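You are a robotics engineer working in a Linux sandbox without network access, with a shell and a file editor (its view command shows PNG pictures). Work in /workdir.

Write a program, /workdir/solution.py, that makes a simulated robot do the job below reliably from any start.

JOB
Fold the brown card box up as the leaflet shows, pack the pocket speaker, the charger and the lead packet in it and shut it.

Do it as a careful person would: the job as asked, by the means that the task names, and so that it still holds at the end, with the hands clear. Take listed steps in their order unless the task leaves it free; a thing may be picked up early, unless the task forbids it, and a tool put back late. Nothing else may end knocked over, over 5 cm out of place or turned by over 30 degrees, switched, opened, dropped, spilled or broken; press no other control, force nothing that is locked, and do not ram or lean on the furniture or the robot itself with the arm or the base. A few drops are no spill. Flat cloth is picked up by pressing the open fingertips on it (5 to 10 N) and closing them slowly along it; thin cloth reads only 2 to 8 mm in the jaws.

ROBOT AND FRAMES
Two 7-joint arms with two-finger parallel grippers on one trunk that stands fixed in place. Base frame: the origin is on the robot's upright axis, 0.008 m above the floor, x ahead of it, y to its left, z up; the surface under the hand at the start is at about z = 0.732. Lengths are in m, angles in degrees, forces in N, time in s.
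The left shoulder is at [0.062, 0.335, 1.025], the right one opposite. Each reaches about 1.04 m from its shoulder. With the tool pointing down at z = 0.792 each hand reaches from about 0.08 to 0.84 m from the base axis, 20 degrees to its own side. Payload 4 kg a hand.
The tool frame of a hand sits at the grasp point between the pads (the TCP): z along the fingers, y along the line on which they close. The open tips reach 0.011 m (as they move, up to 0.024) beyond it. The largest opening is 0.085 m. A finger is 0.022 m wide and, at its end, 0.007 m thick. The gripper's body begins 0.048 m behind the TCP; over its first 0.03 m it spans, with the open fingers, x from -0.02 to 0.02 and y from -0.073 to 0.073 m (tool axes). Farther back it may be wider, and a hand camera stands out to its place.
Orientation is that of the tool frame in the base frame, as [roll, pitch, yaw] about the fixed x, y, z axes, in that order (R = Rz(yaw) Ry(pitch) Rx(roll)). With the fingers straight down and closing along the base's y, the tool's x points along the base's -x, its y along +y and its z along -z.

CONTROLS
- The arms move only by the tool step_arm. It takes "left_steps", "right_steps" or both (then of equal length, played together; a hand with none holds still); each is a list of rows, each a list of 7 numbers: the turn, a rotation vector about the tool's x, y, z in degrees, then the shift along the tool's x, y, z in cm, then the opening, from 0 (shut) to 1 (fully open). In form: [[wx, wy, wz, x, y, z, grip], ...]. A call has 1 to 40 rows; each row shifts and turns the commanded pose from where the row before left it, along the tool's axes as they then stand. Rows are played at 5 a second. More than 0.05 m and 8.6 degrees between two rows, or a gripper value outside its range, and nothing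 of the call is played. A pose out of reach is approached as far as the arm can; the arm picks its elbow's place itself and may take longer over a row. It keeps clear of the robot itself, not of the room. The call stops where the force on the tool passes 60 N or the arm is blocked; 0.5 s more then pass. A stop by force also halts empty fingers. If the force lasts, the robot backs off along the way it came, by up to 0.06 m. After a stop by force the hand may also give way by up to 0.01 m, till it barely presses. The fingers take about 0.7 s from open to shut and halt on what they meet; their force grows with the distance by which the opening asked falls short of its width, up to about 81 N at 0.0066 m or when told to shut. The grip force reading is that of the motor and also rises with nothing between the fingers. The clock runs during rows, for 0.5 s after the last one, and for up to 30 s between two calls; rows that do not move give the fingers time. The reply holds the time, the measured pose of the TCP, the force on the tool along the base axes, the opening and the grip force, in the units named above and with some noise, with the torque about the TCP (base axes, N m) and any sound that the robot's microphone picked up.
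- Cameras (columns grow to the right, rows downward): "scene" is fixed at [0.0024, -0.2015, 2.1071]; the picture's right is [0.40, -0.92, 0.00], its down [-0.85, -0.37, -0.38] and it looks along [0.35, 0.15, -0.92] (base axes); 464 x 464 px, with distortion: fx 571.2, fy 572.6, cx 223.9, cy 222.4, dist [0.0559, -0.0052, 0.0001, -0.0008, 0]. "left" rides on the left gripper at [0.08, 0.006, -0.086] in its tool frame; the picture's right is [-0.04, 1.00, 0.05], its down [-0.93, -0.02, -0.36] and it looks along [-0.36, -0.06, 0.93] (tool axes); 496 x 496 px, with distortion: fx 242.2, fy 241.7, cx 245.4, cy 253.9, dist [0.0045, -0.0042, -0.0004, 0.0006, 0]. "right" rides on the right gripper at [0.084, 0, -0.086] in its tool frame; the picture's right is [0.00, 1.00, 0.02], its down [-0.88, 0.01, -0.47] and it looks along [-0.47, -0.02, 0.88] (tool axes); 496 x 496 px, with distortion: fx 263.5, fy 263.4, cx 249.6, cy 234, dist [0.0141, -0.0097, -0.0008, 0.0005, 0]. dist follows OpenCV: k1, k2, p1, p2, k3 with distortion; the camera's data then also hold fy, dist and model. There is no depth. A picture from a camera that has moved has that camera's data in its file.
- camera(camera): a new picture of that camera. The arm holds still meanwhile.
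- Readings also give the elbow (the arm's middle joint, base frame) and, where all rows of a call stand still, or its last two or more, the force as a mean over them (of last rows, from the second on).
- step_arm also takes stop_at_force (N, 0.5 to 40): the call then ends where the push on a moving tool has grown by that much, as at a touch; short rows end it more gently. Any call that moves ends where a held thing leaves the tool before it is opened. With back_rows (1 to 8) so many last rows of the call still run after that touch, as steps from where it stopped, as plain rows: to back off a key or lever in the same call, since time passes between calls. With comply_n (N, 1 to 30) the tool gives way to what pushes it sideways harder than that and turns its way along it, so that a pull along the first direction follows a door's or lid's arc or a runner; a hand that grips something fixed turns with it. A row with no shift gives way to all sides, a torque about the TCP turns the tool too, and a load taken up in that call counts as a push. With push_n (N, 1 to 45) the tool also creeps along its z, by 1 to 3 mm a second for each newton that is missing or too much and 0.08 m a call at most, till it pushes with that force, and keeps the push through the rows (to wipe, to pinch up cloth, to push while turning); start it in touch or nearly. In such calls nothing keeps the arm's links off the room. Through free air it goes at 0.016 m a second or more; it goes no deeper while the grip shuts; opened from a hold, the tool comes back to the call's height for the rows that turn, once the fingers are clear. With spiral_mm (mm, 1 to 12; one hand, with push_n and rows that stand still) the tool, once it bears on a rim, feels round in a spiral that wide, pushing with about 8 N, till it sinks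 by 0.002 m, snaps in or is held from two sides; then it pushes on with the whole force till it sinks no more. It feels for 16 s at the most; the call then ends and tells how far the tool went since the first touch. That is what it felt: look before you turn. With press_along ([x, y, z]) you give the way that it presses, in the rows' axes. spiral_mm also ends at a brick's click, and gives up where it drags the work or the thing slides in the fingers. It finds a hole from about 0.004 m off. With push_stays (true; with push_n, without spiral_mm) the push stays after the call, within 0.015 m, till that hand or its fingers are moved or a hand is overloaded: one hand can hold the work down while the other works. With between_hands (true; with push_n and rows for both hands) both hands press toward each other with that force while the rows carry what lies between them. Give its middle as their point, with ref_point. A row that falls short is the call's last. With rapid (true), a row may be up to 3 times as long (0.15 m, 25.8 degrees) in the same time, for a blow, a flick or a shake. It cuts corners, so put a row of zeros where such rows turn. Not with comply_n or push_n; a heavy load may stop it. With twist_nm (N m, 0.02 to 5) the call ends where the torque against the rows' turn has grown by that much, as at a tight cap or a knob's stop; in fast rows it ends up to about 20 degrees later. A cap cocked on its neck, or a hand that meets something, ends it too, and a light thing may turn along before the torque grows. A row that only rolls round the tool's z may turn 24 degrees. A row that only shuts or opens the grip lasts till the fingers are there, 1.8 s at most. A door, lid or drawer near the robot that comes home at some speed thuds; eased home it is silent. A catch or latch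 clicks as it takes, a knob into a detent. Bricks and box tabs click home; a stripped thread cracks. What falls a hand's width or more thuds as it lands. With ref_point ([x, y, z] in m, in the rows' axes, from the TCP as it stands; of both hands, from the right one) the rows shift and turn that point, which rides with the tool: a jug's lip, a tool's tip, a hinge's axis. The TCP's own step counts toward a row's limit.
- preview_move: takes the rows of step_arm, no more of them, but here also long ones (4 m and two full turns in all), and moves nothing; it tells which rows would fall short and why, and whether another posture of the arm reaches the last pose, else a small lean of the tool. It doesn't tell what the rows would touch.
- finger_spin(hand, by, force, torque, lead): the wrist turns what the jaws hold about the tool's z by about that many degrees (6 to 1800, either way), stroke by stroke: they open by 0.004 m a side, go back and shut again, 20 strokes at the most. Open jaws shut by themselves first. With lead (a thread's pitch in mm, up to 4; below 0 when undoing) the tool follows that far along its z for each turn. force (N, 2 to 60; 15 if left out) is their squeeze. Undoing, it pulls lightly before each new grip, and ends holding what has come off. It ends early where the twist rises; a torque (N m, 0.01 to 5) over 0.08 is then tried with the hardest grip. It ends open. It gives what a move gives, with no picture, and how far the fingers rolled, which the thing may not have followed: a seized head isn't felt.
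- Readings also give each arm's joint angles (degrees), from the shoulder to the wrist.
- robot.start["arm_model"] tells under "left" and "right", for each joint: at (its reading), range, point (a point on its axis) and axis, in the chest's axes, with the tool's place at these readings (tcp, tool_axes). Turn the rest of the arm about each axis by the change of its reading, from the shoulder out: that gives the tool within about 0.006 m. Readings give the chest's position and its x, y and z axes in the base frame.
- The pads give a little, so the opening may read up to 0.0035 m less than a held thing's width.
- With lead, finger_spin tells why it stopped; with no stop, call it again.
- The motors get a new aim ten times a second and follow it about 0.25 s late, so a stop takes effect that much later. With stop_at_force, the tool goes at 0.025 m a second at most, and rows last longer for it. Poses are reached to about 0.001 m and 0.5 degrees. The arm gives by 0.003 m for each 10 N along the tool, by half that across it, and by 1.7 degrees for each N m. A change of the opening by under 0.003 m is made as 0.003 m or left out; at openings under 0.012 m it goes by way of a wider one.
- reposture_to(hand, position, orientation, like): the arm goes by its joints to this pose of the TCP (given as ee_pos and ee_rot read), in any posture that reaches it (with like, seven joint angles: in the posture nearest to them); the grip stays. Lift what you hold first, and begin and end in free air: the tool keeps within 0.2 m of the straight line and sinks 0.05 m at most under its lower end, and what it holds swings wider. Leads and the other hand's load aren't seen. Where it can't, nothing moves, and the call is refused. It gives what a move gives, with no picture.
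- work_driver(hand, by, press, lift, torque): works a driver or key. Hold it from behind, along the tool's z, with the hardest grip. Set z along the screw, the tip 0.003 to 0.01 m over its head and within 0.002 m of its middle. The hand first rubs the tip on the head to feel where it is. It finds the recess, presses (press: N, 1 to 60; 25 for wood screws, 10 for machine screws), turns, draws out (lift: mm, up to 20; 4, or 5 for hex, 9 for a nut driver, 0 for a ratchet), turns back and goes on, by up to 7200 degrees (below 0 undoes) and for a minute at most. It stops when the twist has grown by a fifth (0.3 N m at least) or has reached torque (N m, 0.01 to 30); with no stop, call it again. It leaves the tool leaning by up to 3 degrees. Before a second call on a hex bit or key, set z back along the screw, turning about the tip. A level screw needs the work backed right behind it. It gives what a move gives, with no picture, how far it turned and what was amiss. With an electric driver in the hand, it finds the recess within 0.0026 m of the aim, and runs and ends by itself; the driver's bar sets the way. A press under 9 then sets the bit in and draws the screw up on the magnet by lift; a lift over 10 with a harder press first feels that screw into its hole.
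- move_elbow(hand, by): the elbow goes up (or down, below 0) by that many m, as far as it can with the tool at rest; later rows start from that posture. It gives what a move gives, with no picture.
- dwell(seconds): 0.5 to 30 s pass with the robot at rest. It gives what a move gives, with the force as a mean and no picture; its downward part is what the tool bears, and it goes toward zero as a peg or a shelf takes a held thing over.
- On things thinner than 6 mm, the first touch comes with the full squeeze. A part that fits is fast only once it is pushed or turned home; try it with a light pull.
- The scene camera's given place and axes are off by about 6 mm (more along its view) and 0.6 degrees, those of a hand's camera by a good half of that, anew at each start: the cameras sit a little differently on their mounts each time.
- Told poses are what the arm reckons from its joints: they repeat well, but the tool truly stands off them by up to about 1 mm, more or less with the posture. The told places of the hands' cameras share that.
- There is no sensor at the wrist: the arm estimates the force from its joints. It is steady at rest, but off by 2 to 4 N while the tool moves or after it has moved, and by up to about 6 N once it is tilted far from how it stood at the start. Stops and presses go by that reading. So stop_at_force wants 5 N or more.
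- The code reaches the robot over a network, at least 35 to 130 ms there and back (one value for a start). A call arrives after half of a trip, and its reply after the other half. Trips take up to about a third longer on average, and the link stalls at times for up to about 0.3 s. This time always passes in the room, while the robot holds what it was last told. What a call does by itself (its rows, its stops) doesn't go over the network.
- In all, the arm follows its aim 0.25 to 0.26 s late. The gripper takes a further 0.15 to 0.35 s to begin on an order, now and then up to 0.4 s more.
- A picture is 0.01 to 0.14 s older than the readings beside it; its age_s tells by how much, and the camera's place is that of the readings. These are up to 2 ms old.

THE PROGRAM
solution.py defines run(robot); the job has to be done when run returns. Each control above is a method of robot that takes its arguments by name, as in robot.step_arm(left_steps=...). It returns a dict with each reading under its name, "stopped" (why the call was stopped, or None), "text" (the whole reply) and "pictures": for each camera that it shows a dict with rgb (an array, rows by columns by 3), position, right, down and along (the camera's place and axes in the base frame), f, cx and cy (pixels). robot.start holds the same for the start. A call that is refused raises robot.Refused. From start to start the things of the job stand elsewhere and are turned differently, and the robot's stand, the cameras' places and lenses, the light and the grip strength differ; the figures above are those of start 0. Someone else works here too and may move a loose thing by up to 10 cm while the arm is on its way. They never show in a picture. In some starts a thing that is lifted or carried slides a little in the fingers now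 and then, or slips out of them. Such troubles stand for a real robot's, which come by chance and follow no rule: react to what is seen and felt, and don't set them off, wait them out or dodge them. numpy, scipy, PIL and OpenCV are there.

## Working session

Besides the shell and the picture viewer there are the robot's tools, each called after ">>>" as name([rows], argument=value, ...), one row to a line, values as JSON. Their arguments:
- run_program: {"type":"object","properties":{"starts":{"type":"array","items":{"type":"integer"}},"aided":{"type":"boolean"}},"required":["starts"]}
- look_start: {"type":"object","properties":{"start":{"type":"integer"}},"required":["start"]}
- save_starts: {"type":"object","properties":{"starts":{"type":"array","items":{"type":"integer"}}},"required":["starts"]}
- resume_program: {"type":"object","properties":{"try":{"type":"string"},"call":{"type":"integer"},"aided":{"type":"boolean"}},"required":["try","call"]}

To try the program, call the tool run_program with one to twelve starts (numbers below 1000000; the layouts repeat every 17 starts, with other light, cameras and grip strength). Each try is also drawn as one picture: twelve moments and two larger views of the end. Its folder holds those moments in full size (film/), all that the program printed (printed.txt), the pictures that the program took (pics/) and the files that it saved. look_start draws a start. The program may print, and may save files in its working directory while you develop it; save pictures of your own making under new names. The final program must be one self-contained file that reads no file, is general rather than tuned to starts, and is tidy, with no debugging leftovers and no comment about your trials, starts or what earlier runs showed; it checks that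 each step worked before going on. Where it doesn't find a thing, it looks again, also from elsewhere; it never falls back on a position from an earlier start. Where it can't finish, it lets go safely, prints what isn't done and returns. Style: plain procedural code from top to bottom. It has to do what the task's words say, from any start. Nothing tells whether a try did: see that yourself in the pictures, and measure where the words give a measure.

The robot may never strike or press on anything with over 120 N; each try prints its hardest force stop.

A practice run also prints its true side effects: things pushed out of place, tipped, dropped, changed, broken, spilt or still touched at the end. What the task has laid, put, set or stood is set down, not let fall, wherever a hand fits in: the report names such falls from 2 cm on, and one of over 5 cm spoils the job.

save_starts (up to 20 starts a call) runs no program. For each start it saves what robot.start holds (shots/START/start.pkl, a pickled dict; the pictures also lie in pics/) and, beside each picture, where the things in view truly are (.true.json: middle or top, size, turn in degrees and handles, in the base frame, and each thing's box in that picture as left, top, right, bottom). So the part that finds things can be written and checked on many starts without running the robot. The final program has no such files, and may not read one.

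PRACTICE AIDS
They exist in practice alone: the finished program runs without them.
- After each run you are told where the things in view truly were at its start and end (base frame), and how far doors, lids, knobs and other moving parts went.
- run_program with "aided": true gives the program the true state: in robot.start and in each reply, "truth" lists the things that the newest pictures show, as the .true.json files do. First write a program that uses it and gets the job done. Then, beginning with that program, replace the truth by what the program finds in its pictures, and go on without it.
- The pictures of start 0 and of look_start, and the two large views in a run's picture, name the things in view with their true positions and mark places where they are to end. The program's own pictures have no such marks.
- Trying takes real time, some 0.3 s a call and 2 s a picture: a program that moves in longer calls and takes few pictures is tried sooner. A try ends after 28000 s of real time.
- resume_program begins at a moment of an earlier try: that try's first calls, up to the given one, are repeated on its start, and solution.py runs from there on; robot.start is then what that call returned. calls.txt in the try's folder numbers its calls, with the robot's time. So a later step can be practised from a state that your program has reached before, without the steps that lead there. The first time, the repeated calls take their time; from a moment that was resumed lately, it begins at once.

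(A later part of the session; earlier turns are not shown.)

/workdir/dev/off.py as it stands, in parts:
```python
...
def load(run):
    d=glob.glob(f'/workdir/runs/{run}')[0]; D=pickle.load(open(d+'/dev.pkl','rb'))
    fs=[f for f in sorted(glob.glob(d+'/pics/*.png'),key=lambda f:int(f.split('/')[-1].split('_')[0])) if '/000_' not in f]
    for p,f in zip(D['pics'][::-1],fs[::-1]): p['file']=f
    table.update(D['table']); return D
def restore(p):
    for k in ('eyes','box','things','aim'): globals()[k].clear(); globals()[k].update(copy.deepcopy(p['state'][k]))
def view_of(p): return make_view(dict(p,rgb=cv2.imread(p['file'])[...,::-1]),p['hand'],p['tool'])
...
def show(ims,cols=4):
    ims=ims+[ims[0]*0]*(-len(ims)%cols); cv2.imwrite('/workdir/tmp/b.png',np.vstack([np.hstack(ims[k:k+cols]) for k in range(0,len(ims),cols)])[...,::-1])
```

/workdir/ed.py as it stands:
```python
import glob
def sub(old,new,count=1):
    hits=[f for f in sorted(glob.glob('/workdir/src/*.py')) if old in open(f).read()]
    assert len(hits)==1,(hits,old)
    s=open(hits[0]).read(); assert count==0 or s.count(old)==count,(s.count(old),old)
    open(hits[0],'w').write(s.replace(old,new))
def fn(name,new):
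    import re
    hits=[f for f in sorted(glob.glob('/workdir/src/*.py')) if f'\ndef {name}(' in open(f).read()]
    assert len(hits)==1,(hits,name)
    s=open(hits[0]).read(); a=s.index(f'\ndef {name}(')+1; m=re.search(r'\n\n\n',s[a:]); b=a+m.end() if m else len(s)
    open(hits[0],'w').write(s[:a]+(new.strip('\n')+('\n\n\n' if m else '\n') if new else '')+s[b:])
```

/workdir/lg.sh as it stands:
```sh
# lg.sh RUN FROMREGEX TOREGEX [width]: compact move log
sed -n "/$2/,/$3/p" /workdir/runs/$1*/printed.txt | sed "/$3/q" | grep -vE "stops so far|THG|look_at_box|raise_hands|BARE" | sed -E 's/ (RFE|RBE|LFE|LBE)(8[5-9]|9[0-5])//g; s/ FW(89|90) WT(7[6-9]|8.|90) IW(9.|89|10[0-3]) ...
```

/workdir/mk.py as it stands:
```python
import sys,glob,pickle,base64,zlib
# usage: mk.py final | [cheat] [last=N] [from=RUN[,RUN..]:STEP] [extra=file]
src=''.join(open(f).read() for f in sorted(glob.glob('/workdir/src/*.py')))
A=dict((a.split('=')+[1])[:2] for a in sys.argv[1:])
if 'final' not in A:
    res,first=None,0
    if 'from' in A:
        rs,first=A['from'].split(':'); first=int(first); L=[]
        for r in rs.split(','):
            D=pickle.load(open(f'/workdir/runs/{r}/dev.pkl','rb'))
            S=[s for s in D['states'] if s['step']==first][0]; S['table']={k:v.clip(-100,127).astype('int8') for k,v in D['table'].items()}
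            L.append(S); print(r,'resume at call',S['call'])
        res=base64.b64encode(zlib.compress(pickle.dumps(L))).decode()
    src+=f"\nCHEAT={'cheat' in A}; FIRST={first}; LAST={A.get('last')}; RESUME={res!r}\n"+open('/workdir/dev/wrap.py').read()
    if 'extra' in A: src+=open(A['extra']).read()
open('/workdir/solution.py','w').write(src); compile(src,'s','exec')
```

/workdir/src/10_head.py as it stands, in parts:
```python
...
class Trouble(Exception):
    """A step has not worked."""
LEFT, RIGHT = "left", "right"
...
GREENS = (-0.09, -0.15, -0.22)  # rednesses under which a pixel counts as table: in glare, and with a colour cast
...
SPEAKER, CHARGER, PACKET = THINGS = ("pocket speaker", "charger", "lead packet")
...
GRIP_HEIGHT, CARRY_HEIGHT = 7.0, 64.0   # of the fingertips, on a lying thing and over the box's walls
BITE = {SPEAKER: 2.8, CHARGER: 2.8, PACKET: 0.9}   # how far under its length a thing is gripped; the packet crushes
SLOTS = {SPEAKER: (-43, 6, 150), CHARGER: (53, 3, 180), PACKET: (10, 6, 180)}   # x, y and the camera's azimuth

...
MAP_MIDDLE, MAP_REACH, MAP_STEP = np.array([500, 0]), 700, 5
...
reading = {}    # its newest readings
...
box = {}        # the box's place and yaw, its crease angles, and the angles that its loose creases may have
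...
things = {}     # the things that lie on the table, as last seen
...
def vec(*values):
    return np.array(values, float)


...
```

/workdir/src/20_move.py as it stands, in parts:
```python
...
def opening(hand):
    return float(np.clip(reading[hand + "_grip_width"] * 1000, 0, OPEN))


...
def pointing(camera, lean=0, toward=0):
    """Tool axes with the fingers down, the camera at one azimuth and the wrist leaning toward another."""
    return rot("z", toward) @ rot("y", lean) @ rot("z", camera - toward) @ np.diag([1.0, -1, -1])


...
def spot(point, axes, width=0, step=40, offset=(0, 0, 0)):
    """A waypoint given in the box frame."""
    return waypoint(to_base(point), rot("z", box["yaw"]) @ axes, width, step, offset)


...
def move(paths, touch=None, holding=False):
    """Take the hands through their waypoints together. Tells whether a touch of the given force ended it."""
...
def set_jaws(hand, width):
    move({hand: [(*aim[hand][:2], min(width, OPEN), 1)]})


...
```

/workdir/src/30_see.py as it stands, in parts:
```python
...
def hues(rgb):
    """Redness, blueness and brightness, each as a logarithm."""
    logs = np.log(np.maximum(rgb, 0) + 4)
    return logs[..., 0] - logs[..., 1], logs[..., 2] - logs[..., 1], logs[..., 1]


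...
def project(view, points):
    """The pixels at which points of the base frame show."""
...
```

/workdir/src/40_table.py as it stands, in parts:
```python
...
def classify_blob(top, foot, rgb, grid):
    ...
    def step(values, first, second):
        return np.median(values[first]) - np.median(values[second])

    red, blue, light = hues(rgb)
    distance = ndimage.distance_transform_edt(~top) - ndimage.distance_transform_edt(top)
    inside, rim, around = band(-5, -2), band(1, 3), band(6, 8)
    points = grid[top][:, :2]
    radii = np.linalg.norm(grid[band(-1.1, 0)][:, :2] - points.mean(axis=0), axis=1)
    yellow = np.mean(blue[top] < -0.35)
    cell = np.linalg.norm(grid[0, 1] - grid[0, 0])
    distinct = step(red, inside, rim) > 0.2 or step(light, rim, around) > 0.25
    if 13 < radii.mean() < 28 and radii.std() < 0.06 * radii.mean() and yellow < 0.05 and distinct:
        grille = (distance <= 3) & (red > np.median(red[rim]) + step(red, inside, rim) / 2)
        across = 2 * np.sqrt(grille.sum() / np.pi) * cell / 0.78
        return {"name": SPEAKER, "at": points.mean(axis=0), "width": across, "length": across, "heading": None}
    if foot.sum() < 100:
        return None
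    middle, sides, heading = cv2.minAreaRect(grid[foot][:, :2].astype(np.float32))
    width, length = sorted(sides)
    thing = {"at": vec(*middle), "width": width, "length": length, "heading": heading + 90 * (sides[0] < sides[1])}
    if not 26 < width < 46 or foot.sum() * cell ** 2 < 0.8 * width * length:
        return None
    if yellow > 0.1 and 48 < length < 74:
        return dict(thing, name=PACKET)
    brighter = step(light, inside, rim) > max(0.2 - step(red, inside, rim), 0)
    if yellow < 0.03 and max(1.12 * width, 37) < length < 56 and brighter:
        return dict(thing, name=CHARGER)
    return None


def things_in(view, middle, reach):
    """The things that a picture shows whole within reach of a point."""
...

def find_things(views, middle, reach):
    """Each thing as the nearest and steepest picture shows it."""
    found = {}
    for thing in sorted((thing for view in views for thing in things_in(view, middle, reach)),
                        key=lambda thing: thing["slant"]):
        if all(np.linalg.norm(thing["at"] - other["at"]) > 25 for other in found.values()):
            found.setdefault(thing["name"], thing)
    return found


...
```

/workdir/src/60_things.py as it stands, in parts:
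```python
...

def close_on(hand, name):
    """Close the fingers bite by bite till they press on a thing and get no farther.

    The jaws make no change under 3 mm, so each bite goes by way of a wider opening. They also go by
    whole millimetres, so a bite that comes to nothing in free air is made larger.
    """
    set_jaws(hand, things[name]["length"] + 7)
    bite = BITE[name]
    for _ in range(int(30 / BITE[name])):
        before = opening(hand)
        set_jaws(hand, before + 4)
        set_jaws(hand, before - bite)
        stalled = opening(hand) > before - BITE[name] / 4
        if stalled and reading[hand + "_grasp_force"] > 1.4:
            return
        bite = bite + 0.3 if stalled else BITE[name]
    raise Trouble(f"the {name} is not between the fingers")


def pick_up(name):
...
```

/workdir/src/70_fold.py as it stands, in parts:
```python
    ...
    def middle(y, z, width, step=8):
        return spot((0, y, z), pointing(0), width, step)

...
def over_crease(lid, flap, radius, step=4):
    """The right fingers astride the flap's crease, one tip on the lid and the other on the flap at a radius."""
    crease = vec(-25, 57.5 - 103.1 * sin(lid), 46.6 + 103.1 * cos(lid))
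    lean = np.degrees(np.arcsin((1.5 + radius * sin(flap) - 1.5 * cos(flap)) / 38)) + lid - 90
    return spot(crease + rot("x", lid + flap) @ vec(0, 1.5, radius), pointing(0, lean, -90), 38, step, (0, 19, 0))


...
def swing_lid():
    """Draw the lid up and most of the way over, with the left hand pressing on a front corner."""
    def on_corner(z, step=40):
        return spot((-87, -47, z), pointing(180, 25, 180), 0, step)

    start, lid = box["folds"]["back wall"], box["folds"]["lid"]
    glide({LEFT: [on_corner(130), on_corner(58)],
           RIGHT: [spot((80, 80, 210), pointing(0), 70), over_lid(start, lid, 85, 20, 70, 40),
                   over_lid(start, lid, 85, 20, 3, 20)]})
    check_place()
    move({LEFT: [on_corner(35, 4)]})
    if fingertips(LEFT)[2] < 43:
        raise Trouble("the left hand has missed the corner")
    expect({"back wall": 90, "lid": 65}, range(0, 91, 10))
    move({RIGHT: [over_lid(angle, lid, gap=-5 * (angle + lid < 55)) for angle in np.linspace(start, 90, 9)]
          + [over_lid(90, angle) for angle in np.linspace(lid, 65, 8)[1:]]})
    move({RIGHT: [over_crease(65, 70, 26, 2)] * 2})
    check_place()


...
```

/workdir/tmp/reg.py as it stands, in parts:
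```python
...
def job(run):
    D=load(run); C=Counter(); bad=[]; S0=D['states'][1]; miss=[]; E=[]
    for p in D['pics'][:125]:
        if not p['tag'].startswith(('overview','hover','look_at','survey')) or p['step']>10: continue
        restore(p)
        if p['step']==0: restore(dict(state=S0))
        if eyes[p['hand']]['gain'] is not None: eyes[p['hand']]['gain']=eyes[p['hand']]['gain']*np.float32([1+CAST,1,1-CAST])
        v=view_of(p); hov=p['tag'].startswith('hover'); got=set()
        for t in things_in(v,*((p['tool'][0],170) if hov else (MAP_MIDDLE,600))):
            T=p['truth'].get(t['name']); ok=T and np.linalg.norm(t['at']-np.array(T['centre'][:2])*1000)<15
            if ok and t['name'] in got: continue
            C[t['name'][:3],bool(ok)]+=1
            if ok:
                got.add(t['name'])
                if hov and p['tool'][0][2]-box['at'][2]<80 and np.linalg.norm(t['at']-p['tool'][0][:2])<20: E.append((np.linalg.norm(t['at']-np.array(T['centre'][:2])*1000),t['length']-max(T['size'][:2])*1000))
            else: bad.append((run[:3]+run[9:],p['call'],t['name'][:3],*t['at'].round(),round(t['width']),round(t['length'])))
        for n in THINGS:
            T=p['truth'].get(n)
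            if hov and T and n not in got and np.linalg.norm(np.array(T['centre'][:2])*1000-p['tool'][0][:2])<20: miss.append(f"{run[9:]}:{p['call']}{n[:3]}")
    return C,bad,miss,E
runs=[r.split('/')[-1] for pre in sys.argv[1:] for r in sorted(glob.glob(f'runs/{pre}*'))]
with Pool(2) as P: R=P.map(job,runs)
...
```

```bash
cd /workdir && grep -n 'set_jaws\|crack\|THG.*lea' runs/067_start87/printed.txt | sed -n 8,70p | sed 's/.* w\([0-9]\)/\1/;s/ |  err.*//;s/.*| lea/lea/' | cut -c1-60| tr '\n' ' '; echo; ./lg.sh 067_start82 'step 11' 'trying again' 260 | sed 's/FW.*IW[0-9]*//;s/RS[0-9]* RFE[0-9]* RBE[0-9]*//;s/LS[0-9]* LFE[0-9]* LBE[0-9]*//' | cut -c1-200 | head -12; ./lg.sh 067_start86 'step 11' 'The box' 260 | sed 's/FW.*IW[0-9]*//;s/RS[0-9]* RFE[0-9]* RBE[0-9]*//;s/LS[0-9]* LFE[0-9]* LBE[0-9]*//' | cut -c1-200 | sed -n 5,9p
```

```text
44.8/3 48.6/0 44.8/22 lea 563 163 37x63 e 0.2 -1.1 l0.5 a-1 | cha 449 219 31x41 e  lea 563 162 35x61 e -0.2 -2.4 l-1.1 a-1 68.0/0 71.8/0 66.9/0 71.1/0 66.1/0 69.9/0 65.4/0 69.9/0 65.4/0 69.9/0 63.8/0 68.0/0 63.1/0 67.3/0 61.9/0 66.1/0 61.6/2 65.7/0 61.2/5 65.0/0 83:>> 92 ['heard: crack', 'stopped in row 1 (left hand): the 60.4/0 64.2/0 59.7/0 63.5/0 58.5/0 62.3/0 57.8/0 61.6/0 56.2/0 60.8/0 55.5/0 59.7/0 54.7/1 58.9/0 54.3/3 58.1/0 54.0/5 57.8/0 53.6/0 57.8/0 52.4/0 56.2/0 51.7/0 55.5/0 51.7/0 55.5/0 50.5/0 54.3/0 49.0/0 53.6/0 48.6/1 52.8/0 48.3/3 52.1/0 48.3/2 lea 580 200 36x50 e 0.1 -1.4 l-12.4 a1 lea 579 200 36x50 e -0.8 -0.9 l-12.1 a0 | cha 449 219 32x43  
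== step 11 shut_box () call 360 t=623
LOC 363 [0.9] 471 -11 272 err[-0.8 1.0 0.4 0.3] t0 BW27/28 0.2s
364 629 swing:1464 L[-86 -46 57] e[-1 -1 1] F[-2 -1 0] w0.0/41 R[-25 175 56] e[0 0 0] F[0 1 0] w70.5/0 |  BW28 FLA68 RW92 LW93 err[-0.8 1.0 0.4 0.3]
367 631 swing:1468 L[-87 -46 47] e[0 -1 -12] F[-7 -2 24] w0.0/42 |  BW28 FLA68 RW92 LW93 err[-0.8 1.0 0.4 0.3]
368 638 swing:1472 R[-25 -53 74] e[0 0 0] F[0 1 4] w70.5/1 L[-87 -46 47] e[0 -1 -12] F[-7 -2 24] w0.0/42 |  BW28 LID63 FLA58 RW92 LW93 err[0.2 1.0 0.4 0.3]
369 641 swing:1474 R[-25 -35 85] e[0 -2 -5] F[2 -1 9] w46.7/43 L[-87 -46 47] e[0 -1 -12] F[-7 -2 23] w0.0/42 |  BW28 LID59 FLA72 RW92 LW93 err[0.2 1.0 0.4 0.3]
372 646 tuck:1480 L[-24 82 31] e[-1 0 1] F[0 -1 -1] w0.0/41 |  BW88 LID60 FLA72 RW92 LW93 err[0.2 1.0 0.4 0.3]
373 647 tuck:1482 L[-25 71 33] e[0 -4 -1] F[0 7 -1] w0.0/42 R[-25 -36 85] e[0 -1 -6] F[2 -4 12] w46.7/42 |  BW90 LID57 FLA72 RW92 LW93 err[0.2 1.0 0.4 0.3]
374 649 tuck:1483 R[-26 -28 82] e[1 9 -10] F[4 -24 26] w47.3/37 L[-27 79 33] e[2 -12 -1] F[4 18 -2] w0.0/42 |  BW84 LID69 FLA71 RW92 LW92 err[-0.8 1.0 4.4 0.3] t4
375 651 tuck:1484 R[-26 -46 51] e[1 18 4] F[-2 -24 3] w40.0/12 L[-32 86 34] e[7 -18 -2] F[-2 25 -5] w0.0/42 |  BW88 LID89 FLA6 RW92 LW88 err[-3.4 15.1 0.4 2.3]
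376 654 tuck:1486 R[-25 -41 53] e[0 -1 0] F[-1 2 2] w70.8/1 |  BW91 LID81 FLA38 RW92 LW88 err[-1.9 -0.9 0.4 2.3]
377 656 shut:1497 R[-25 -46 39] e[0 -1 -3] F[-1 -2 12] w71.6/5 |  BW90 LID86 FLA20 RW92 LW88 err[-1.9 -0.9 0.4 2.3]
368 628 swing:1472 R[-25 -54 74] e[0 1 0] F[-1 3 0] w70.4/1 L[-87 -46 46] e[0 -1 -11] F[0 -2 24] w0.0/74 | BW28 LID64 FLA68 RW92 LW89 err[0.1 -0.2 -0.3 -0.4]
369 631 swing:1474 R[-25 -37 78] e[0 0 0] F[-1 1 0] w37.6/0 L[-87 -46 46] e[0 -1 -11] F[1 -2 23] w0.0/74 | BW28 LID65 FLA70 RW92 LW89 err[0.1 -0.2 -0.3 -0.4]
372 635 tuck:1480 L[-26 84 32] e[1 -1 0] F[-1 0 0] w0.0/66 | BW89 LID66 FLA70 RW92 LW89 err[0.1 -0.2 -0.3 -0.4]
373 637 tuck:1482 L[-26 68 32] e[1 -1 0] F[0 1 -2] w0.0/74 | BW90 LID64 FLA71 RW92 LW89 err[0.1 -0.2 -0.3 -0.4]
374 639 tuck:1483 R[-25 -21 70] e[0 1 0] F[-1 -2 0] w38.0/2 | BW89 LID66 FLA115 RW92 LW89 err[0.0 -1.2 -0.3 -0.4]
```

```bash
cd /workdir && cat > tmp/y3.py <<'E'
exec(open('/workdir/dev/off.py').read())
ims=[]
for run,name in (('067_start90',CHARGER),):
    D=load(run); n=0
    for i,p in list(enumerate(D['pics'])):
        if not p['tag'].startswith('hover') or name not in p['truth']: continue
        target=np.array(p['truth'][name]['centre'][:2])*1000
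        if np.linalg.norm(p['tool'][0][:2]-target)>25: continue
        restore(p)
        v=view_of(p); px=project(v,vec(*target,box['at'][2]+20))
        h=p['tool'][0][2]-box['at'][2]
        F=[t for t in things_in(v,vec(*target),80) if np.linalg.norm(t['at']-target)<20]
        if n<4: print(i,p['hand'][0],round(h),[(t['name'][:3],round(t['width']),round(t['length'])) for t in F],end=' ; ')
        if not any(t['name']==name for t in F) and n<4:
            r=int(15000/(h+80)); c=cv2.getRectSubPix(v['rgb'].clip(0,255).astype(np.uint8),(2*r,2*r),tuple(px)); k=v['card']
            m=cv2.getRectSubPix(np.dstack([(k>0)*200,(k<0)*200,(k==0)*255]).astype(np.uint8),(2*r,2*r),tuple(px))
            ims+=[cv2.resize(c,(200,200)),cv2.resize(m,(200,200))]; n+=1; print('*',end='')
show(ims,8)
E
python3 tmp/y3.py
```

```text
10 l 161 [('cha', 33, 46)] ; 11 l 66 [('cha', 31, 45)] ; 75 l 160 [('cha', 33, 46)] ; 77 l 160 [('cha', 33, 46)] ; 79 l 161 [('cha', 32, 46)] ; 83 l 161 [('cha', 33, 46)] ; 85 l 161 [('cha', 33, 46)] ; 87 l 161 [('cha', 32, 46)] ; 91 l 160 [('cha', 32, 47)] ; 93 l 161 [('cha', 33, 46)] ; 95 l 161 [('cha', 33, 46)] ; Traceback (most recent call last):
  File "/workdir/tmp/y3.py", line 18, in <module>
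    show(ims,8)
    ~~~~^^^^^^^
  File "<string>", line 30, in show
IndexError: list index out of range
```

View /workdir/tmp/b.png

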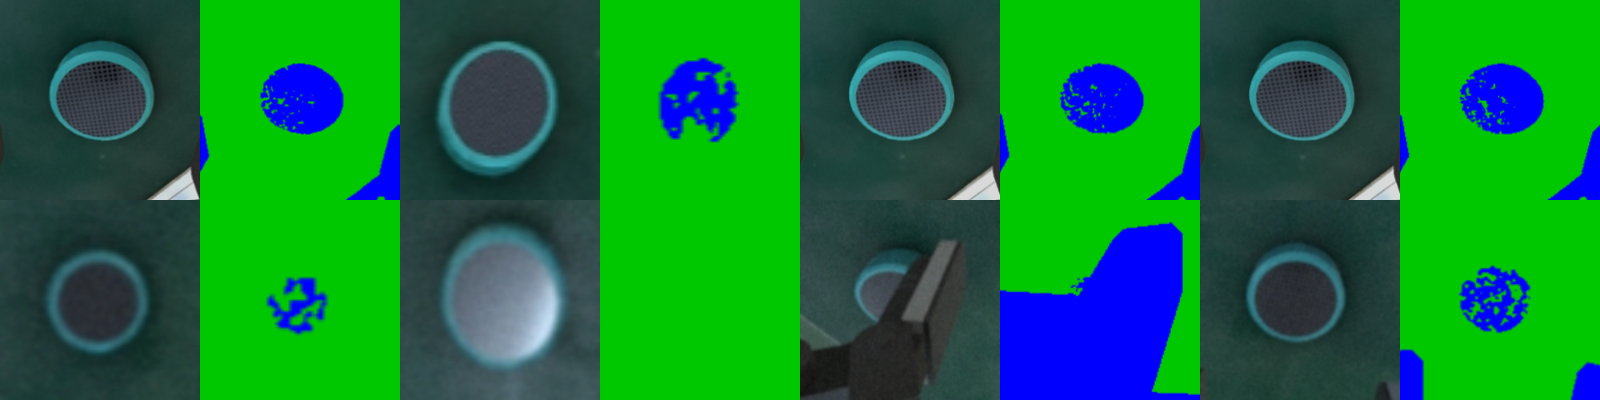

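```bash
cd /workdir && ./lg.sh 067_start90 'step 9' 'trying again' 260 | grep -v '^LOC' | sed 's/ | FW.*//;s/| poc[^|]*//;s/| lea[^|]*//' | cut -c1-130 | head -12; cat > tmp/y5.py <<'E'
exec(open('/workdir/dev/off.py').read())
ims=[]
for run in ('067_start82','067_start86'):
    D=load(run)
    for p in D['pics']:
        if p['call'] in (370,371): restore(p); v=view_of(p); ims.append(cv2.resize((v['rgb']*1.4).clip(0,255).astype(np.uint8),(400,400)))
show(ims,4)
E
python3 tmp/y5.py
```

```text
== step 9 pack ('charger',) call 294 t=559
298 564 hover:913 R[432 -53 334] e[0 0 1] F[-2 0 0] w85.0/0 | BW28 FLA68 RW89 LW93 err[-1.9 -0.0 0.4 -0.1]
299 567 hover:917 L[-269 -30 150] e[0 0 0] F[1 1 -2] w85.0/0 | BW28 FLA68 RW89 LW93 err[-1.9 -0.0 0.4 -0.1]
302 569 hover:913 R[432 -53 334] e[0 0 1] F[-2 0 -1] w85.0/0 | BW28 FLA68 RW89 LW93 err[-1.9 -0.0 0.4 -0.1]
303 570 hover:917 L[-374 36 150] e[1 0 0] F[1 2 1] w85.0/0 | BW28 FLA68 RW89 LW93 err[-1.9 -0.0 0.4 -0.1]
306 572 hover:913 R[432 -53 334] e[0 0 1] F[-3 0 0] w85.0/0 | BW28 FLA68 RW89 LW93 err[-1.9 -0.0 0.4 -0.1]
307 574 hover:917 L[-270 -28 150] e[1 0 0] F[0 3 0] w85.0/0 | BW28 FLA68 RW89 LW93 err[-1.9 -0.0 0.4 -0.1]
310 576 hover:913 R[432 -53 334] e[0 0 1] F[-2 1 0] w85.0/0 | BW28 FLA68 RW89 LW93 err[-1.9 -0.0 0.4 -0.1]
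311 578 hover:917 L[-374 36 150] e[0 0 0] F[0 2 0] w85.0/0 | BW28 FLA68 RW89 LW93 err[-1.9 -0.0 0.4 -0.1]
314 580 hover:913 R[432 -52 335] e[0 0 0] F[-2 1 -1] w85.0/0 | BW28 FLA68 RW89 LW93 err[-1.9 -0.0 0.4 -0.1]
315 581 hover:917 L[-268 -29 150] e[0 1 0] F[0 2 0] w85.0/0 | BW28 FLA68 RW89 LW93 err[-1.9 -0.0 0.4 -0.1]
318 583 hover:913 R[432 -52 335] e[0 0 0] F[-2 1 -1] w85.0/0 | BW28 FLA68 RW89 LW93 err[-1.9 -0.0 0.4 -0.1]
```

View /workdir/tmp/b.png

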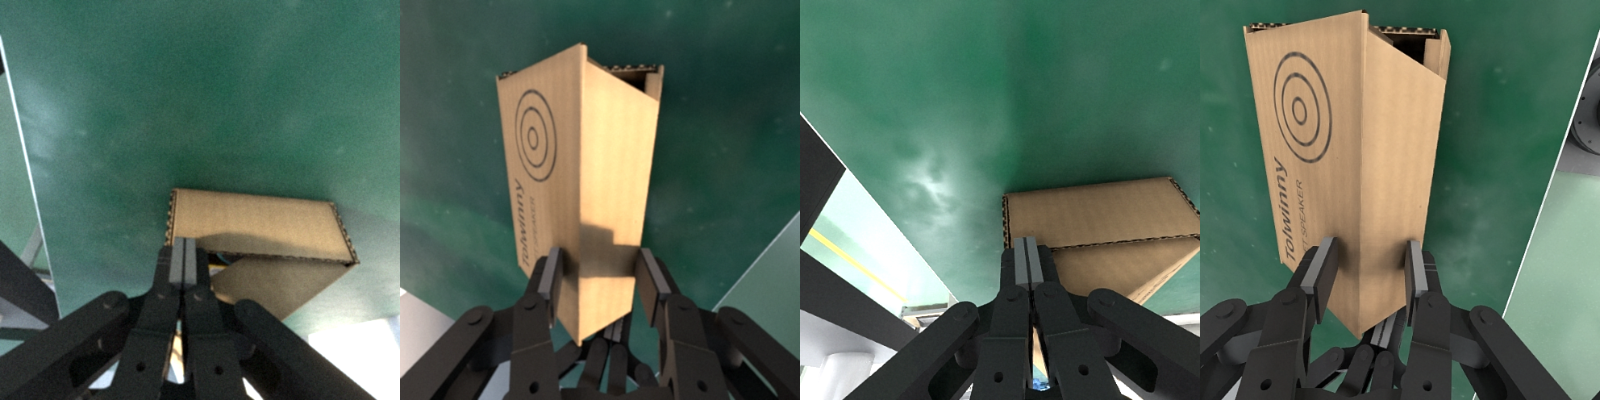

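```bash
cd /workdir && cat > tmp/y6.py <<'E'
exec(open('/workdir/dev/off.py').read())
ims=[]
D=load('067_start90'); p=D['pics'][75]; restore(p); v=view_of(p)
im=v['rgb'].clip(0,255).astype(np.uint8)
for t in things_in(v,p['tool'][0],170):
    print(t['name'],t['at'],round(t['width']),round(t['length'])); cv2.circle(im,tuple(project(v,vec(*t['at'],box['at'][2]+20)).astype(int).tolist()),45,(255,0,0),1)
ims.append(cv2.resize(im,(330,330))); ims.append(cv2.resize(np.dstack([(v['red']>g)*255 for g in GREENS]).astype(np.uint8),(330,330)))
show(ims,2)
E
python3 tmp/y6.py; for s in 91 101; do grep -B24 'trying again' runs/067_start$s/printed.txt | sed 's/.*set_jaws.* w\([0-9]\)/\1/;s/ | \( err\|FW\).*//' | cut -c1-75 | tr '\n' ' '; echo; done; grep -A14 'trying again' runs/067_start91/printed.txt | grep THG | head -1 | cut -c1-120;  grep -B60 'trying again' runs/067_start91/printed.txt | grep THG | tail -1 | cut -c1-100
```

```text
charger [457.87 298.87] 33 46
charger [526.95 400.3 ] 34 45
THG 27 | poc 540 437 56x56 e -3.0 -0.2 l1.2 a0 . 28 49 pick_up:952 L[-131 251 32] e[-0 -0 -0] F[-0 -0 0] w69.2/0 . 29 51 pick_up:953 L[-131 250 10] e[0 0 -0] F[1 -0 -0] w69.2/0 63.2/0 67.2/0 60.4/0 64.4/0 58.4/0 62.4/0 55.2/0 59.2/0 52.4/0 56.4/0 50.4/0 54.4/0 47.2/0 51.2/0 44.4/0 48.4/0 41.2/0 45.2/0 38.4/0 42.4/0 35.2/0 the pocket speaker is not between the fingers; trying again 
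LOC 255 [0.82] 473 91 261 err[2.0 0.9 0.2 0.5] t0 BW27/28 0.2s THG 255 | cha 573 319 30x42 e 0.2 0.2 l-1.4 a-2 | poc 454 331 56x56 e 0.3 2 . 256 508 hover_over:913 R[496 -0 336] e[0 0 -1] F[-0 2 -1] w85.0/0 . 257 510 hover_over:917 L[-233 -54 150] e[-1 -0 -1] F[-2 1 -2] w84.7/0 THG 258 | poc 454 331 59x59 e -0.3 2.0 l1.9 a0 | cha 572 320 31x42 e -1.1 1 . 259 511 hover_over:917 L[-234 -55 55] e[0 -0 -0] F[-1 -2 -1] w84.7/0 THG 260 | poc 454 331 60x60 e -0.2 2.5 l3.1 a0 . 261 513 pick_up:952 L[-235 -55 33] e[0 0 -0] F[-1 -0 -0] w74.0/0 . 262 514 pick_up:953 L[-235 -55 11] e[0 0 -0] F[-2 0 -2] w74.0/0 67.0/0 70.7/0 64.8/0 68.8/0 62.2/0 67.0/0 59.9/0 64.0/0 57.0/0 60.7/0 55.5/2 59.2/0 55.1/21 . 276 531 pick_up:957 L[-235 -55 39] e[-0 -0 -1] F[-1 1 -2] w55.1/20 . 277 535 pack:1027 L[-43 6 50] e[-0 0 0] F[-0 1 -2] w62.9/0 the pocket speaker has slipped out; trying again 
THG 55
THG 27 | poc 540 437 56x56 e -3.0 -0.2 l1.2 a0
```

View /workdir/tmp/b.png

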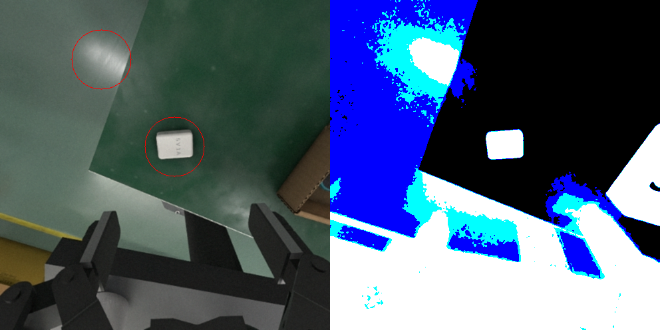

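```bash
cd /workdir && PYTHONPATH=. python3 - <<'E'
from ed import *
fn('close_on','''def close_on(hand, name):
    """Close the fingers bite by bite till they press on a thing hard enough.

    The jaws make no change under 3 mm, so each bite goes by way of a wider opening. They also go by
    whole millimetres, so a bite that comes to nothing in free air is made larger.
    """
    bite, force = GRIPS[name]
    extra = 0
    set_jaws(hand, things[name]["length"] + 7)
    for _ in range(int(26 / bite)):
        before = opening(hand)
        set_jaws(hand, before + 4)
        set_jaws(hand, before - bite - extra)
        if reading[hand + "_grasp_force"] > force:
            return
        stalled = opening(hand) > before - bite / 4 and reading[hand + "_grasp_force"] < force / 2
        extra = extra + 0.3 if stalled else 0
    raise Trouble(f"the {name} is not between the fingers")
''')
sub('''BITE = {SPEAKER: 2.8, CHARGER: 2.8, PACKET: 0.9}   # how far under its length a thing is gripped; the packet crushes
''','''GRIPS = {SPEAKER: (2.8, 10), CHARGER: (2.8, 10), PACKET: (0.9, 1.3)}   # the jaws' bite and force; the packet crushes
''')
fn('find_things','''def find_things(views, middle, reach):
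    """Each thing as the nearest and steepest picture shows it; of two alike, the one nearer to the middle."""
    found = {}
    for thing in sorted((thing for view in views for thing in things_in(view, middle, reach)),
                        key=lambda thing: thing["slant"] + 3 * np.linalg.norm(thing["at"] - middle[:2])):
        if all(np.linalg.norm(thing["at"] - other["at"]) > 25 for other in found.values()):
            found.setdefault(thing["name"], thing)
    return found
''')
sub('''    move({RIGHT: [over_crease(65, 70, 26, 2)] * 2})
''','''    move({RIGHT: [spot((-25, -20, 84.5), pointing(0, -5, -90), 70, 4, (0, -35, 0))]
          + [over_crease(65, flap, 26, 3) for flap in (30, 30, 50, 70, 70)]})
    if opening(RIGHT) > 42:
        raise Trouble("the finger has met the flap's edge")
''')
E
cat > tmp/y7.py <<'E'
exec(open('dev/off.py').read())
from multiprocessing import Pool
cv2.setNumThreads(1)
_cb=classify_blob
def classify_blob(top,foot,rgb,grid):
    t=_cb(top,foot,rgb,grid)
    if t:
        red,blue,light=hues(rgb); d=ndimage.distance_transform_edt(~top)-ndimage.distance_transform_edt(top); s=light+red
        t['s']=(np.median(s[(d>-5)&(d<=-2)])-np.percentile(s[(d>1)&(d<=3)],[50,75])).tolist()+[np.subtract(*np.percentile(light[d<-3],[80,20])),foot.sum()*2.25/t['width']/t['length']]
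    return t
def job(run):
    D=load(run); R=[]; S0=D['states'][1]
    for p in D['pics'][:110]:
        if not p['tag'].startswith(('overview','hover','look_at','survey')) or p['step']>9: continue
        restore(p)
        if p['step']==0: restore(dict(state=S0))
        v=view_of(p); hov=p['tag'].startswith('hover')
        for t in things_in(v,*((p['tool'][0],170) if hov else (MAP_MIDDLE,600))):
            T=p['truth'].get(t['name']); ok=T and np.linalg.norm(t['at']-np.array(T['centre'][:2])*1000)<15
            if t['name']==CHARGER: R.append([bool(ok),hov,*t['s']])
    return R
runs=[r.split('/')[-1] for pre in sys.argv[1:] for r in sorted(glob.glob(f'runs/{pre}*'))]
with Pool(2) as P: R=np.array(sum(P.map(job,runs),[]))
print(np.percentile(R[R[:,0]>0][:,2:],[0,1,3,50,97,100],axis=0).T); print('hover',R[(R[:,0]>0)&(R[:,1]>0)][:,2:].min(axis=0)); F=R[R[:,0]==0][:,2:]; print(len(F),F.min(axis=0),F.max(axis=0))
E
python3 tmp/y7.py 052 056 066 067
python3 - <<'E'
import glob,re,collections
C=collections.Counter()
for f in sorted(glob.glob('/workdir/runs/06[4-7]*/printed.txt')):
    seq=[]
    for l in list(open(f))+['']:
        m=re.search(r'set_jaws:\d+ ([LR])\[.*? w([\d.]+)/(\d+)',l)
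        if m: seq.append((float(m[2]),int(m[3])))
        elif seq and not l.startswith('>>'):
            s=seq[::2]
            if len(s)>2 and s[0][0]-s[1][0]<1.6: C.update((a[1],b[1]) for a,b in zip(s,s[1:]) if b[1] or a[1])
            seq=[]
print(sorted(C.items()))
E
```

```text
[[0.51 0.64 0.73 1.6  2.03 2.22]
 [0.32 0.48 0.56 1.4  1.91 2.06]
 [0.   0.   0.   0.03 0.58 0.73]
 [0.81 0.89 0.91 0.96 0.98 1.02]]
hover [1.12 0.58 0.   0.81]
9 [0.23 0.2  0.18 0.82] [0.25 0.22 0.19 0.87]
[((0, 1), 16), ((0, 2), 10), ((0, 3), 6), ((0, 4), 2), ((1, 0), 3), ((1, 1), 1), ((1, 2), 4), ((1, 3), 7), ((1, 4), 2), ((2, 2), 2), ((2, 3), 2), ((2, 4), 2), ((2, 5), 1), ((3, 2), 3), ((3, 4), 1), ((3, 5), 1), ((4, 2), 3), ((4, 6), 1), ((5, 0), 2)]
```

```bash
cd /workdir && PYTHONPATH=. python3 - <<'E'
from ed import *
sub('''    brighter = step(light, inside, rim) > max(0.2 - step(red, inside, rim), 0)
    if yellow < 0.03 and max(1.12 * width, 37) < length < 56 and brighter:
''','''    if yellow < 0.03 and max(1.12 * width, 37) < length < 56 and step(light, inside, rim) > max(0.5 - greyer, 0):
''')
sub('''    distinct = step(red, inside, rim) > 0.2 or step''','''    greyer = step(red, inside, rim)
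    distinct = greyer > 0.2 or step''')
sub('np.median(red[rim]) + step(red, inside, rim) / 2','np.median(red[rim]) + greyer / 2')
E
cat > tmp/x5.py <<'E'
_mv=move
def move(paths,**k):
    if list(paths)==[RIGHT] and len(paths[RIGHT])==16:
        for i in range(0,16,2): _mv({RIGHT:paths[RIGHT][i:i+2]})
        return False
    return _mv(paths,**k)
E
python3 mk.py from=067_start82:11 extra=tmp/x5.py
```

```text
067_start82 resume at call 360
```

>>> resume_program(try="067_start82", call=360, aided=true)

```text
start 82: the program ran to its end; ended at 680 s after 31 calls; force stops 0; side effects: none; picture: runs/068_start82/film.png
truly, at the start (base frame, m): brown card box middle [0.548, -0.146, 0.742], turned -83.0 degrees; pocket speaker middle [0.374, 0.043, 0.75], turned 81.0 degrees; brown card box inside top [0.55, -0.145, 0.743], turned -83.0 degrees; charger middle [0.539, 0.088, 0.75], turned 34.0 degrees; lead packet middle [0.424, -0.332, 0.749], turned 0.0 degrees; brown card box left side middle [0.535, -0.037, 0.742], turned to 0.0 degrees (shut 90.0, open 0.0); brown card box left back ear middle [0.613, -0.028, 0.742], turned to 0.0 degrees (shut 90.0, open 0.0); brown card box left front ear middle [0.454, -0.047, 0.742], turned to -0.0 degrees (shut 90.0, open 0.0); brown card box right front ear middle [0.479, -0.263, 0.742], turned to -0.0 degrees (shut 90.0, open 0.0); brown card box left lid wing middle [0.691, -0.03, 0.742], turned to 0.0 degrees (shut 90.0, open 0.0); brown card box right side middle [0.561, -0.254, 0.742], turned to 0.0 degrees (shut 90.0, open 0.0); brown card box wall top middle [0.443, -0.158, 0.742], turned to -0.0 degrees (shut 90.0, open 0.0); brown card box inner wall middle [0.418, -0.161, 0.742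], turned to 0.0 degrees (shut 90.0, open 0.0); brown card box front wall middle [0.469, -0.155, 0.742], turned to -0.0 degrees (shut 90.0, open 0.0); brown card box back wall middle [0.627, -0.136, 0.742], turned to -0.0 degrees (shut 90.0, open 0.0); brown card box right back ear middle [0.639, -0.245, 0.742], turned to 0.0 degrees (shut 90.0, open 0.0)
truly, at the end (base frame, m): brown card box middle [0.469, -0.01, 0.742], turned -87.0 degrees; brown card box right lid wing middle [0.478, -0.091, 0.773], turned to 92.4 degrees (shut 90.0, open 0.0); brown card box left lid wing middle [0.469, 0.071, 0.773], turned to 92.6 degrees (shut 90.0, open 0.0); brown card box right side middle [0.474, -0.097, 0.764], turned to 89.2 degrees (shut 90.0, open 0.0); brown card box left side middle [0.465, 0.076, 0.764], turned to 89.8 degrees (shut 90.0, open 0.0); brown card box lid middle [0.477, -0.01, 0.789], turned to 90.6 degrees (shut 90.0, open 0.0); brown card box wall top middle [0.416, -0.013, 0.788], turned to 74.2 degrees (shut 90.0, open 0.0); brown card box back wall middle [0.527, -0.007, 0.764], turned to 87.0 degrees (shut 90.0, open 0.0); brown card box lid flap middle [0.424, -0.013, 0.773], turned to 88.6 degrees (shut 90.0, open 0.0); brown card box inner wall middle [0.42, -0.013, 0.766], turned to 104.5 degrees (shut 90.0, open 0.0); brown card box front wall middle [0.413, -0.013, 0.764], turned to 89.6 degrees (shut 90.0, open 0.0)
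truly, parts that move: brown card box left side turns from 90 (shut) to 0 (open) degrees: 0 at the start, 0 to 134.6 on the way, 89.8 at the end; brown card box left back ear turns from 90 (shut) to 0 (open) degrees: 0 at the start, -0.8 to 151.3 on the way, 89.4 at the end; brown card box left front ear turns from 90 (shut) to 0 (open) degrees: -0 at the start, -0.9 to 153.6 on the way, 89.6 at the end; brown card box right front ear turns from 90 (shut) to 0 (open) degrees: -0 at the start, -2.2 to 153.9 on the way, 89.6 at the end; brown card box left lid wing turns from 90 (shut) to 0 (open) degrees: 0 at the start, -0.3 to 157.8 on the way, 92.6 at the end; brown card box right side turns from 90 (shut) to 0 (open) degrees: 0 at the start, 0 to 135.4 on the way, 89.2 at the end; brown card box wall top turns from 90 (shut) to 0 (open) degrees: -0 at the start, -0 to 79.5 on the way, 74.2 at the end; brown card box inner wall turns from 90 (shut) to 0 (open) degrees: 0 at the start, -2.9 to 122.7 on the way, 104.5 at the end
```

```bash
cd /workdir && ./lg.sh 068_start82 'step 11' 'END' 260 | sed 's/FW.*IW[0-9]*//;s/RS[0-9]* RFE[0-9]* RBE[0-9]*//;s/LS[0-9]* LFE[0-9]* LBE[0-9]*//;s/ L\[-87.*|/ |/;s/ RW.*//' | cut -c1-110 | head -24
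```

```text
== step 11 shut_box () call 360 t=624
361 625 move:1638 L[-110 34 190] e[0 0 0] F[-2 1 -1] w85.0/0 R[110 27 189] e[0 -1 1] F[-1 0 -1] w84.7/0 | WT74
LOC 363 [0.9] 471 -11 272 err[-0.7 0.9 0.4 0.3] t0 BW27 0.2s
364 628 move:1638 L[-88 -48 57] e[1 1 1] F[-1 0 0] w0.0/38 R[-25 175 57] e[0 0 0] F[-1 1 1] w70.8/0 |  BW28 FL
367 630 move:1638 |  BW28 FLA68
368 632 move:1636 R[-25 140 72] e[0 -1 -1] F[0 3 0] w70.8/1 |  BW37 LID1 FLA64
369 634 move:1636 R[-25 112 101] e[0 0 0] F[-1 2 -1] w70.8/0 |  BW51 LID3 FLA60
370 636 move:1636 R[-25 83 121] e[0 0 0] F[-1 2 0] w70.8/0 |  BW63 LID5 FLA60
371 637 move:1636 R[-25 43 132] e[0 1 1] F[-1 2 0] w70.8/0 |  BW78 LID6 FLA60
372 638 move:1636 R[-25 9 129] e[0 0 1] F[-1 3 1] w70.8/0 |  BW90 LID9 FLA60
373 640 move:1636 R[-25 -16 117] e[0 0 1] F[-1 2 2] w70.8/1 |  BW91 LID26 FLA60
374 641 move:1636 R[-25 -38 98] e[0 0 0] F[0 2 2] w70.8/0 |  BW91 LID45 FLA60
375 643 move:1636 R[-25 -52 73] e[0 -1 0] F[-1 1 2] w70.8/0 |  BW91 LID63 FLA60
376 647 move:1638 R[-26 -37 79] e[1 0 0] F[-1 0 3] w38.3/0 |  BW91 LID64 FLA70
379 652 move:1638 L[-25 83 31] e[0 0 1] F[-2 0 -3] w0.0/38 |  BW90 LID64 FLA71
380 653 move:1638 L[-26 70 32] e[1 -3 0] F[-3 3 -1] w0.0/38 |  BW90 LID64 FLA73
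381 655 move:1638 R[-25 -20 70] e[0 0 0] F[0 -5 2] w38.3/2 |  BW90 LID63 FLA113
382 657 move:1638 R[-25 -28 56] e[0 0 -1] F[0 -2 5] w39.1/5 |  BW90 LID80 FLA98
383 659 move:1638 R[-25 -41 53] e[0 -1 0] F[-1 0 2] w69.9/0 |  BW90 LID81 FLA97
384 661 move:1638 R[-25 -46 35] e[0 -1 0] F[-1 0 5] w69.9/1 |  BW90 LID90 FLA90
386 672 move:1638 R[-25 -45 58] e[0 -1 0] F[0 0 0] w69.9/0 L[-25 86 36] e[0 0 0] F[-1 1 -2] w0.0/38 |  BW87 LI
388 677 move:1638 L[-25 86 130] e[0 0 0] F[-2 0 -2] w0.0/38 R[-25 -46 130] e[0 0 0] F[0 -1 0] w69.9/0 |  BW87 
389 680 move:1638 L[-110 33 191] e[0 0 -1] F[-1 0 0] w85.0/0 R[110 27 189] e[0 0 1] F[-3 -1 0] w84.1/0 |  BW87
LOC 391 [0.95] 469 -11 273 err[-0.9 0.5 0.4 -0.1] t0 BW87/87 LID91/91 FLA68/89 0.2s
```

```bash
cd /workdir && cat > tmp/w.py <<'E'
import glob,re,sys
for pre in sys.argv[1:]:
  for f in sorted(glob.glob(f'runs/{pre}*/printed.txt')):
    s=f.split('/')[1][9:]; t0=None
    for l in open(f):
        m=re.search(r'^\. \d+ (\d+) (raise_front|roll_inner|fold_inner|lock_tabs|fold_front|press_)',l)
        w=re.search(r'WT(-?\d+)',l); i=re.search(r'IW(-?\d+)',l)
        if m and w and i and int(w[1])+int(i[1])>60:
            t0=t0 or int(m[1]); F=re.search(r' L\[\S+ (\S+) (\S+)\].*?F\[\S+ \S+ (\S+)\]',l)
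            s+=f" {int(m[1])-t0}s:{w[1]}/{i[1]}"+(f"(y{F[1]},F{F[3]})" if m[2] in('lock_tabs','press_') and F and int(F[3])>8 else '')
    print(s)
E
python3 tmp/w.py 067
```

```text
100 0s:24/51 3s:23/66 23s:39/58 27s:40/65 31s:38/74 34s:44/107 35s:55/123 39s:59/120 43s:59/120 45s:61/119(y-51,F30) 47s:80/100(y-50,F24) 51s:88/92(y-50,F37) 54s:87/92
101 0s:28/53 3s:23/69 23s:41/56 26s:45/59 30s:45/66 33s:74/81 35s:69/111 39s:69/111 42s:69/111 44s:69/111(y-51,F24) 47s:81/98(y-50,F22) 51s:87/92(y-50,F35) 54s:87/92
68 0s:34/34 4s:44/34 24s:67/25 27s:85/18 31s:91/16 35s:97/57 37s:76/104 40s:77/104 43s:77/104 46s:82/99(y-50,F27) 48s:91/88(y-50,F23) 52s:94/86(y-50,F37) 55s:94/85
75 0s:39/36 4s:48/36 23s:67/25 26s:84/18 30s:90/17 33s:98/54 35s:72/108 38s:72/108 41s:73/108 44s:76/105(y-51,F28) 45s:89/90(y-50,F25) 49s:94/85(y-50,F40) 52s:94/85
76 0s:19/45 11s:20/53 14s:19/67 34s:37/63 37s:38/68 41s:35/78 45s:41/108 46s:50/123 50s:58/121 53s:59/121 56s:60/120(y-52,F22) 58s:70/107(y-51,F19) 59s:70/110(y-51,F25) 61s:80/101(y-50,F22) 64s:80/99(y-50,F29) 67s:80/99
82 0s:19/53 4s:19/59 24s:36/63 27s:35/72 31s:32/82 34s:40/109 35s:54/123 40s:59/120 43s:60/120 45s:60/119(y-51,F22) 47s:70/108(y-51,F21) 48s:71/109(y-51,F28) 50s:79/101(y-51,F25) 54s:80/100(y-51,F31) 56s:79/100
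86 0s:26/47 3s:26/63 23s:45/49 26s:55/48 30s:59/51 33s:98/56 34s:71/109 38s:71/109 41s:71/109 43s:72/109(y-52,F24) 45s:86/93(y-51,F22) 49s:91/88(y-50,F35) 52s:91/88
87 0s:29/44 3s:32/47 23s:62/34 26s:74/29 31s:81/26 34s:82/71 36s:72/108 40s:72/108 43s:72/108 45s:73/107(y-51,F23) 47s:83/97(y-50,F19) 51s:89/90(y-50,F31) 54s:89/90
88 0s:28/50 4s:24/68 23s:42/55 26s:49/54 31s:51/55 35s:92/62 36s:70/110 40s:70/110 44s:70/110 46s:71/109(y-51,F32) 49s:89/91(y-50,F25) 53s:94/87(y-50,F41) 56s:94/86
90 0s:22/55 3s:21/64 22s:37/62 26s:37/70 30s:34/81 33s:38/117 34s:58/122 38s:59/120 41s:60/120 43s:61/118(y-51,F30) 46s:69/109(y-50,F24) 47s:73/107(y-50,F31) 49s:83/97(y-50,F27) 53s:87/94(y-49,F33) 55s:86/93
91 0s:25/53 3s:20/71 23s:35/61 27s:38/65 31s:37/73 34s:44/109 35s:57/122 39s:59/120 43s:59/120 45s:60/119(y-51,F31) 47s:70/106(y-51,F27) 48s:72/108(y-50,F31) 50s:85/95(y-50,F31) 53s:90/91(y-50,F37) 57s:88/91
94 0s:20/58 3s:17/71 23s:27/74 26s:22/87 31s:20/92 33s:33/110 35s:48/125 39s:59/120 42s:60/120 44s:63/117(y-51,F27) 47s:80/99(y-50,F23) 51s:90/90(y-49,F35) 54s:89/90
```

```bash
cd /workdir && cat > tmp/w2.py <<'E'
import glob,re,sys
for pre in sys.argv[1:]:
  for f in sorted(glob.glob(f'runs/{pre}*/printed.txt')):
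    s=f.split('/')[1][9:]; on=False; last=None
    for l in open(f):
        on|='click' in l
        m=re.search(r'^\. \d+ (\d+) (\w+)',l); w=re.search(r'WT(-?\d+)',l)
        if on and m and w and (last is None or abs(int(w[1])-last)>1): last=int(w[1]); s+=f" {m[2][:11]}:{w[1]}"
    print(s)
E
python3 tmp/w2.py 067
```

```text
100 lock_tabs:80 lock_tabs:88 raise_back_:86 take_front_:84 leave_front:82
101 lock_tabs:81 lock_tabs:87 raise_back_:85 fold_flap:77 fold_flap:75
68 lock_tabs:82 lock_tabs:91 lock_tabs:94 raise_back_:92
75 lock_tabs:89 lock_tabs:94 raise_back_:92 leave_front:90
76 lock_tabs:80 raise_back_:78 fold_flap:76 leave_front:74
82 lock_tabs:79 raise_back_:77 leave_front:74
86 lock_tabs:86 lock_tabs:91 raise_back_:88 fold_flap:85 fold_flap:83
87 lock_tabs:83 lock_tabs:89 raise_back_:87 leave_front:85
88 lock_tabs:89 lock_tabs:94 raise_back_:92 leave_front:89
90 lock_tabs:83 lock_tabs:87 raise_back_:84 leave_front:81
91 lock_tabs:85 lock_tabs:90 fold_front_:88 raise_back_:86 fold_flap:72 tuck_flap:74
94 lock_tabs:80 lock_tabs:90 raise_back_:88 take_front_:86 leave_front:84
```

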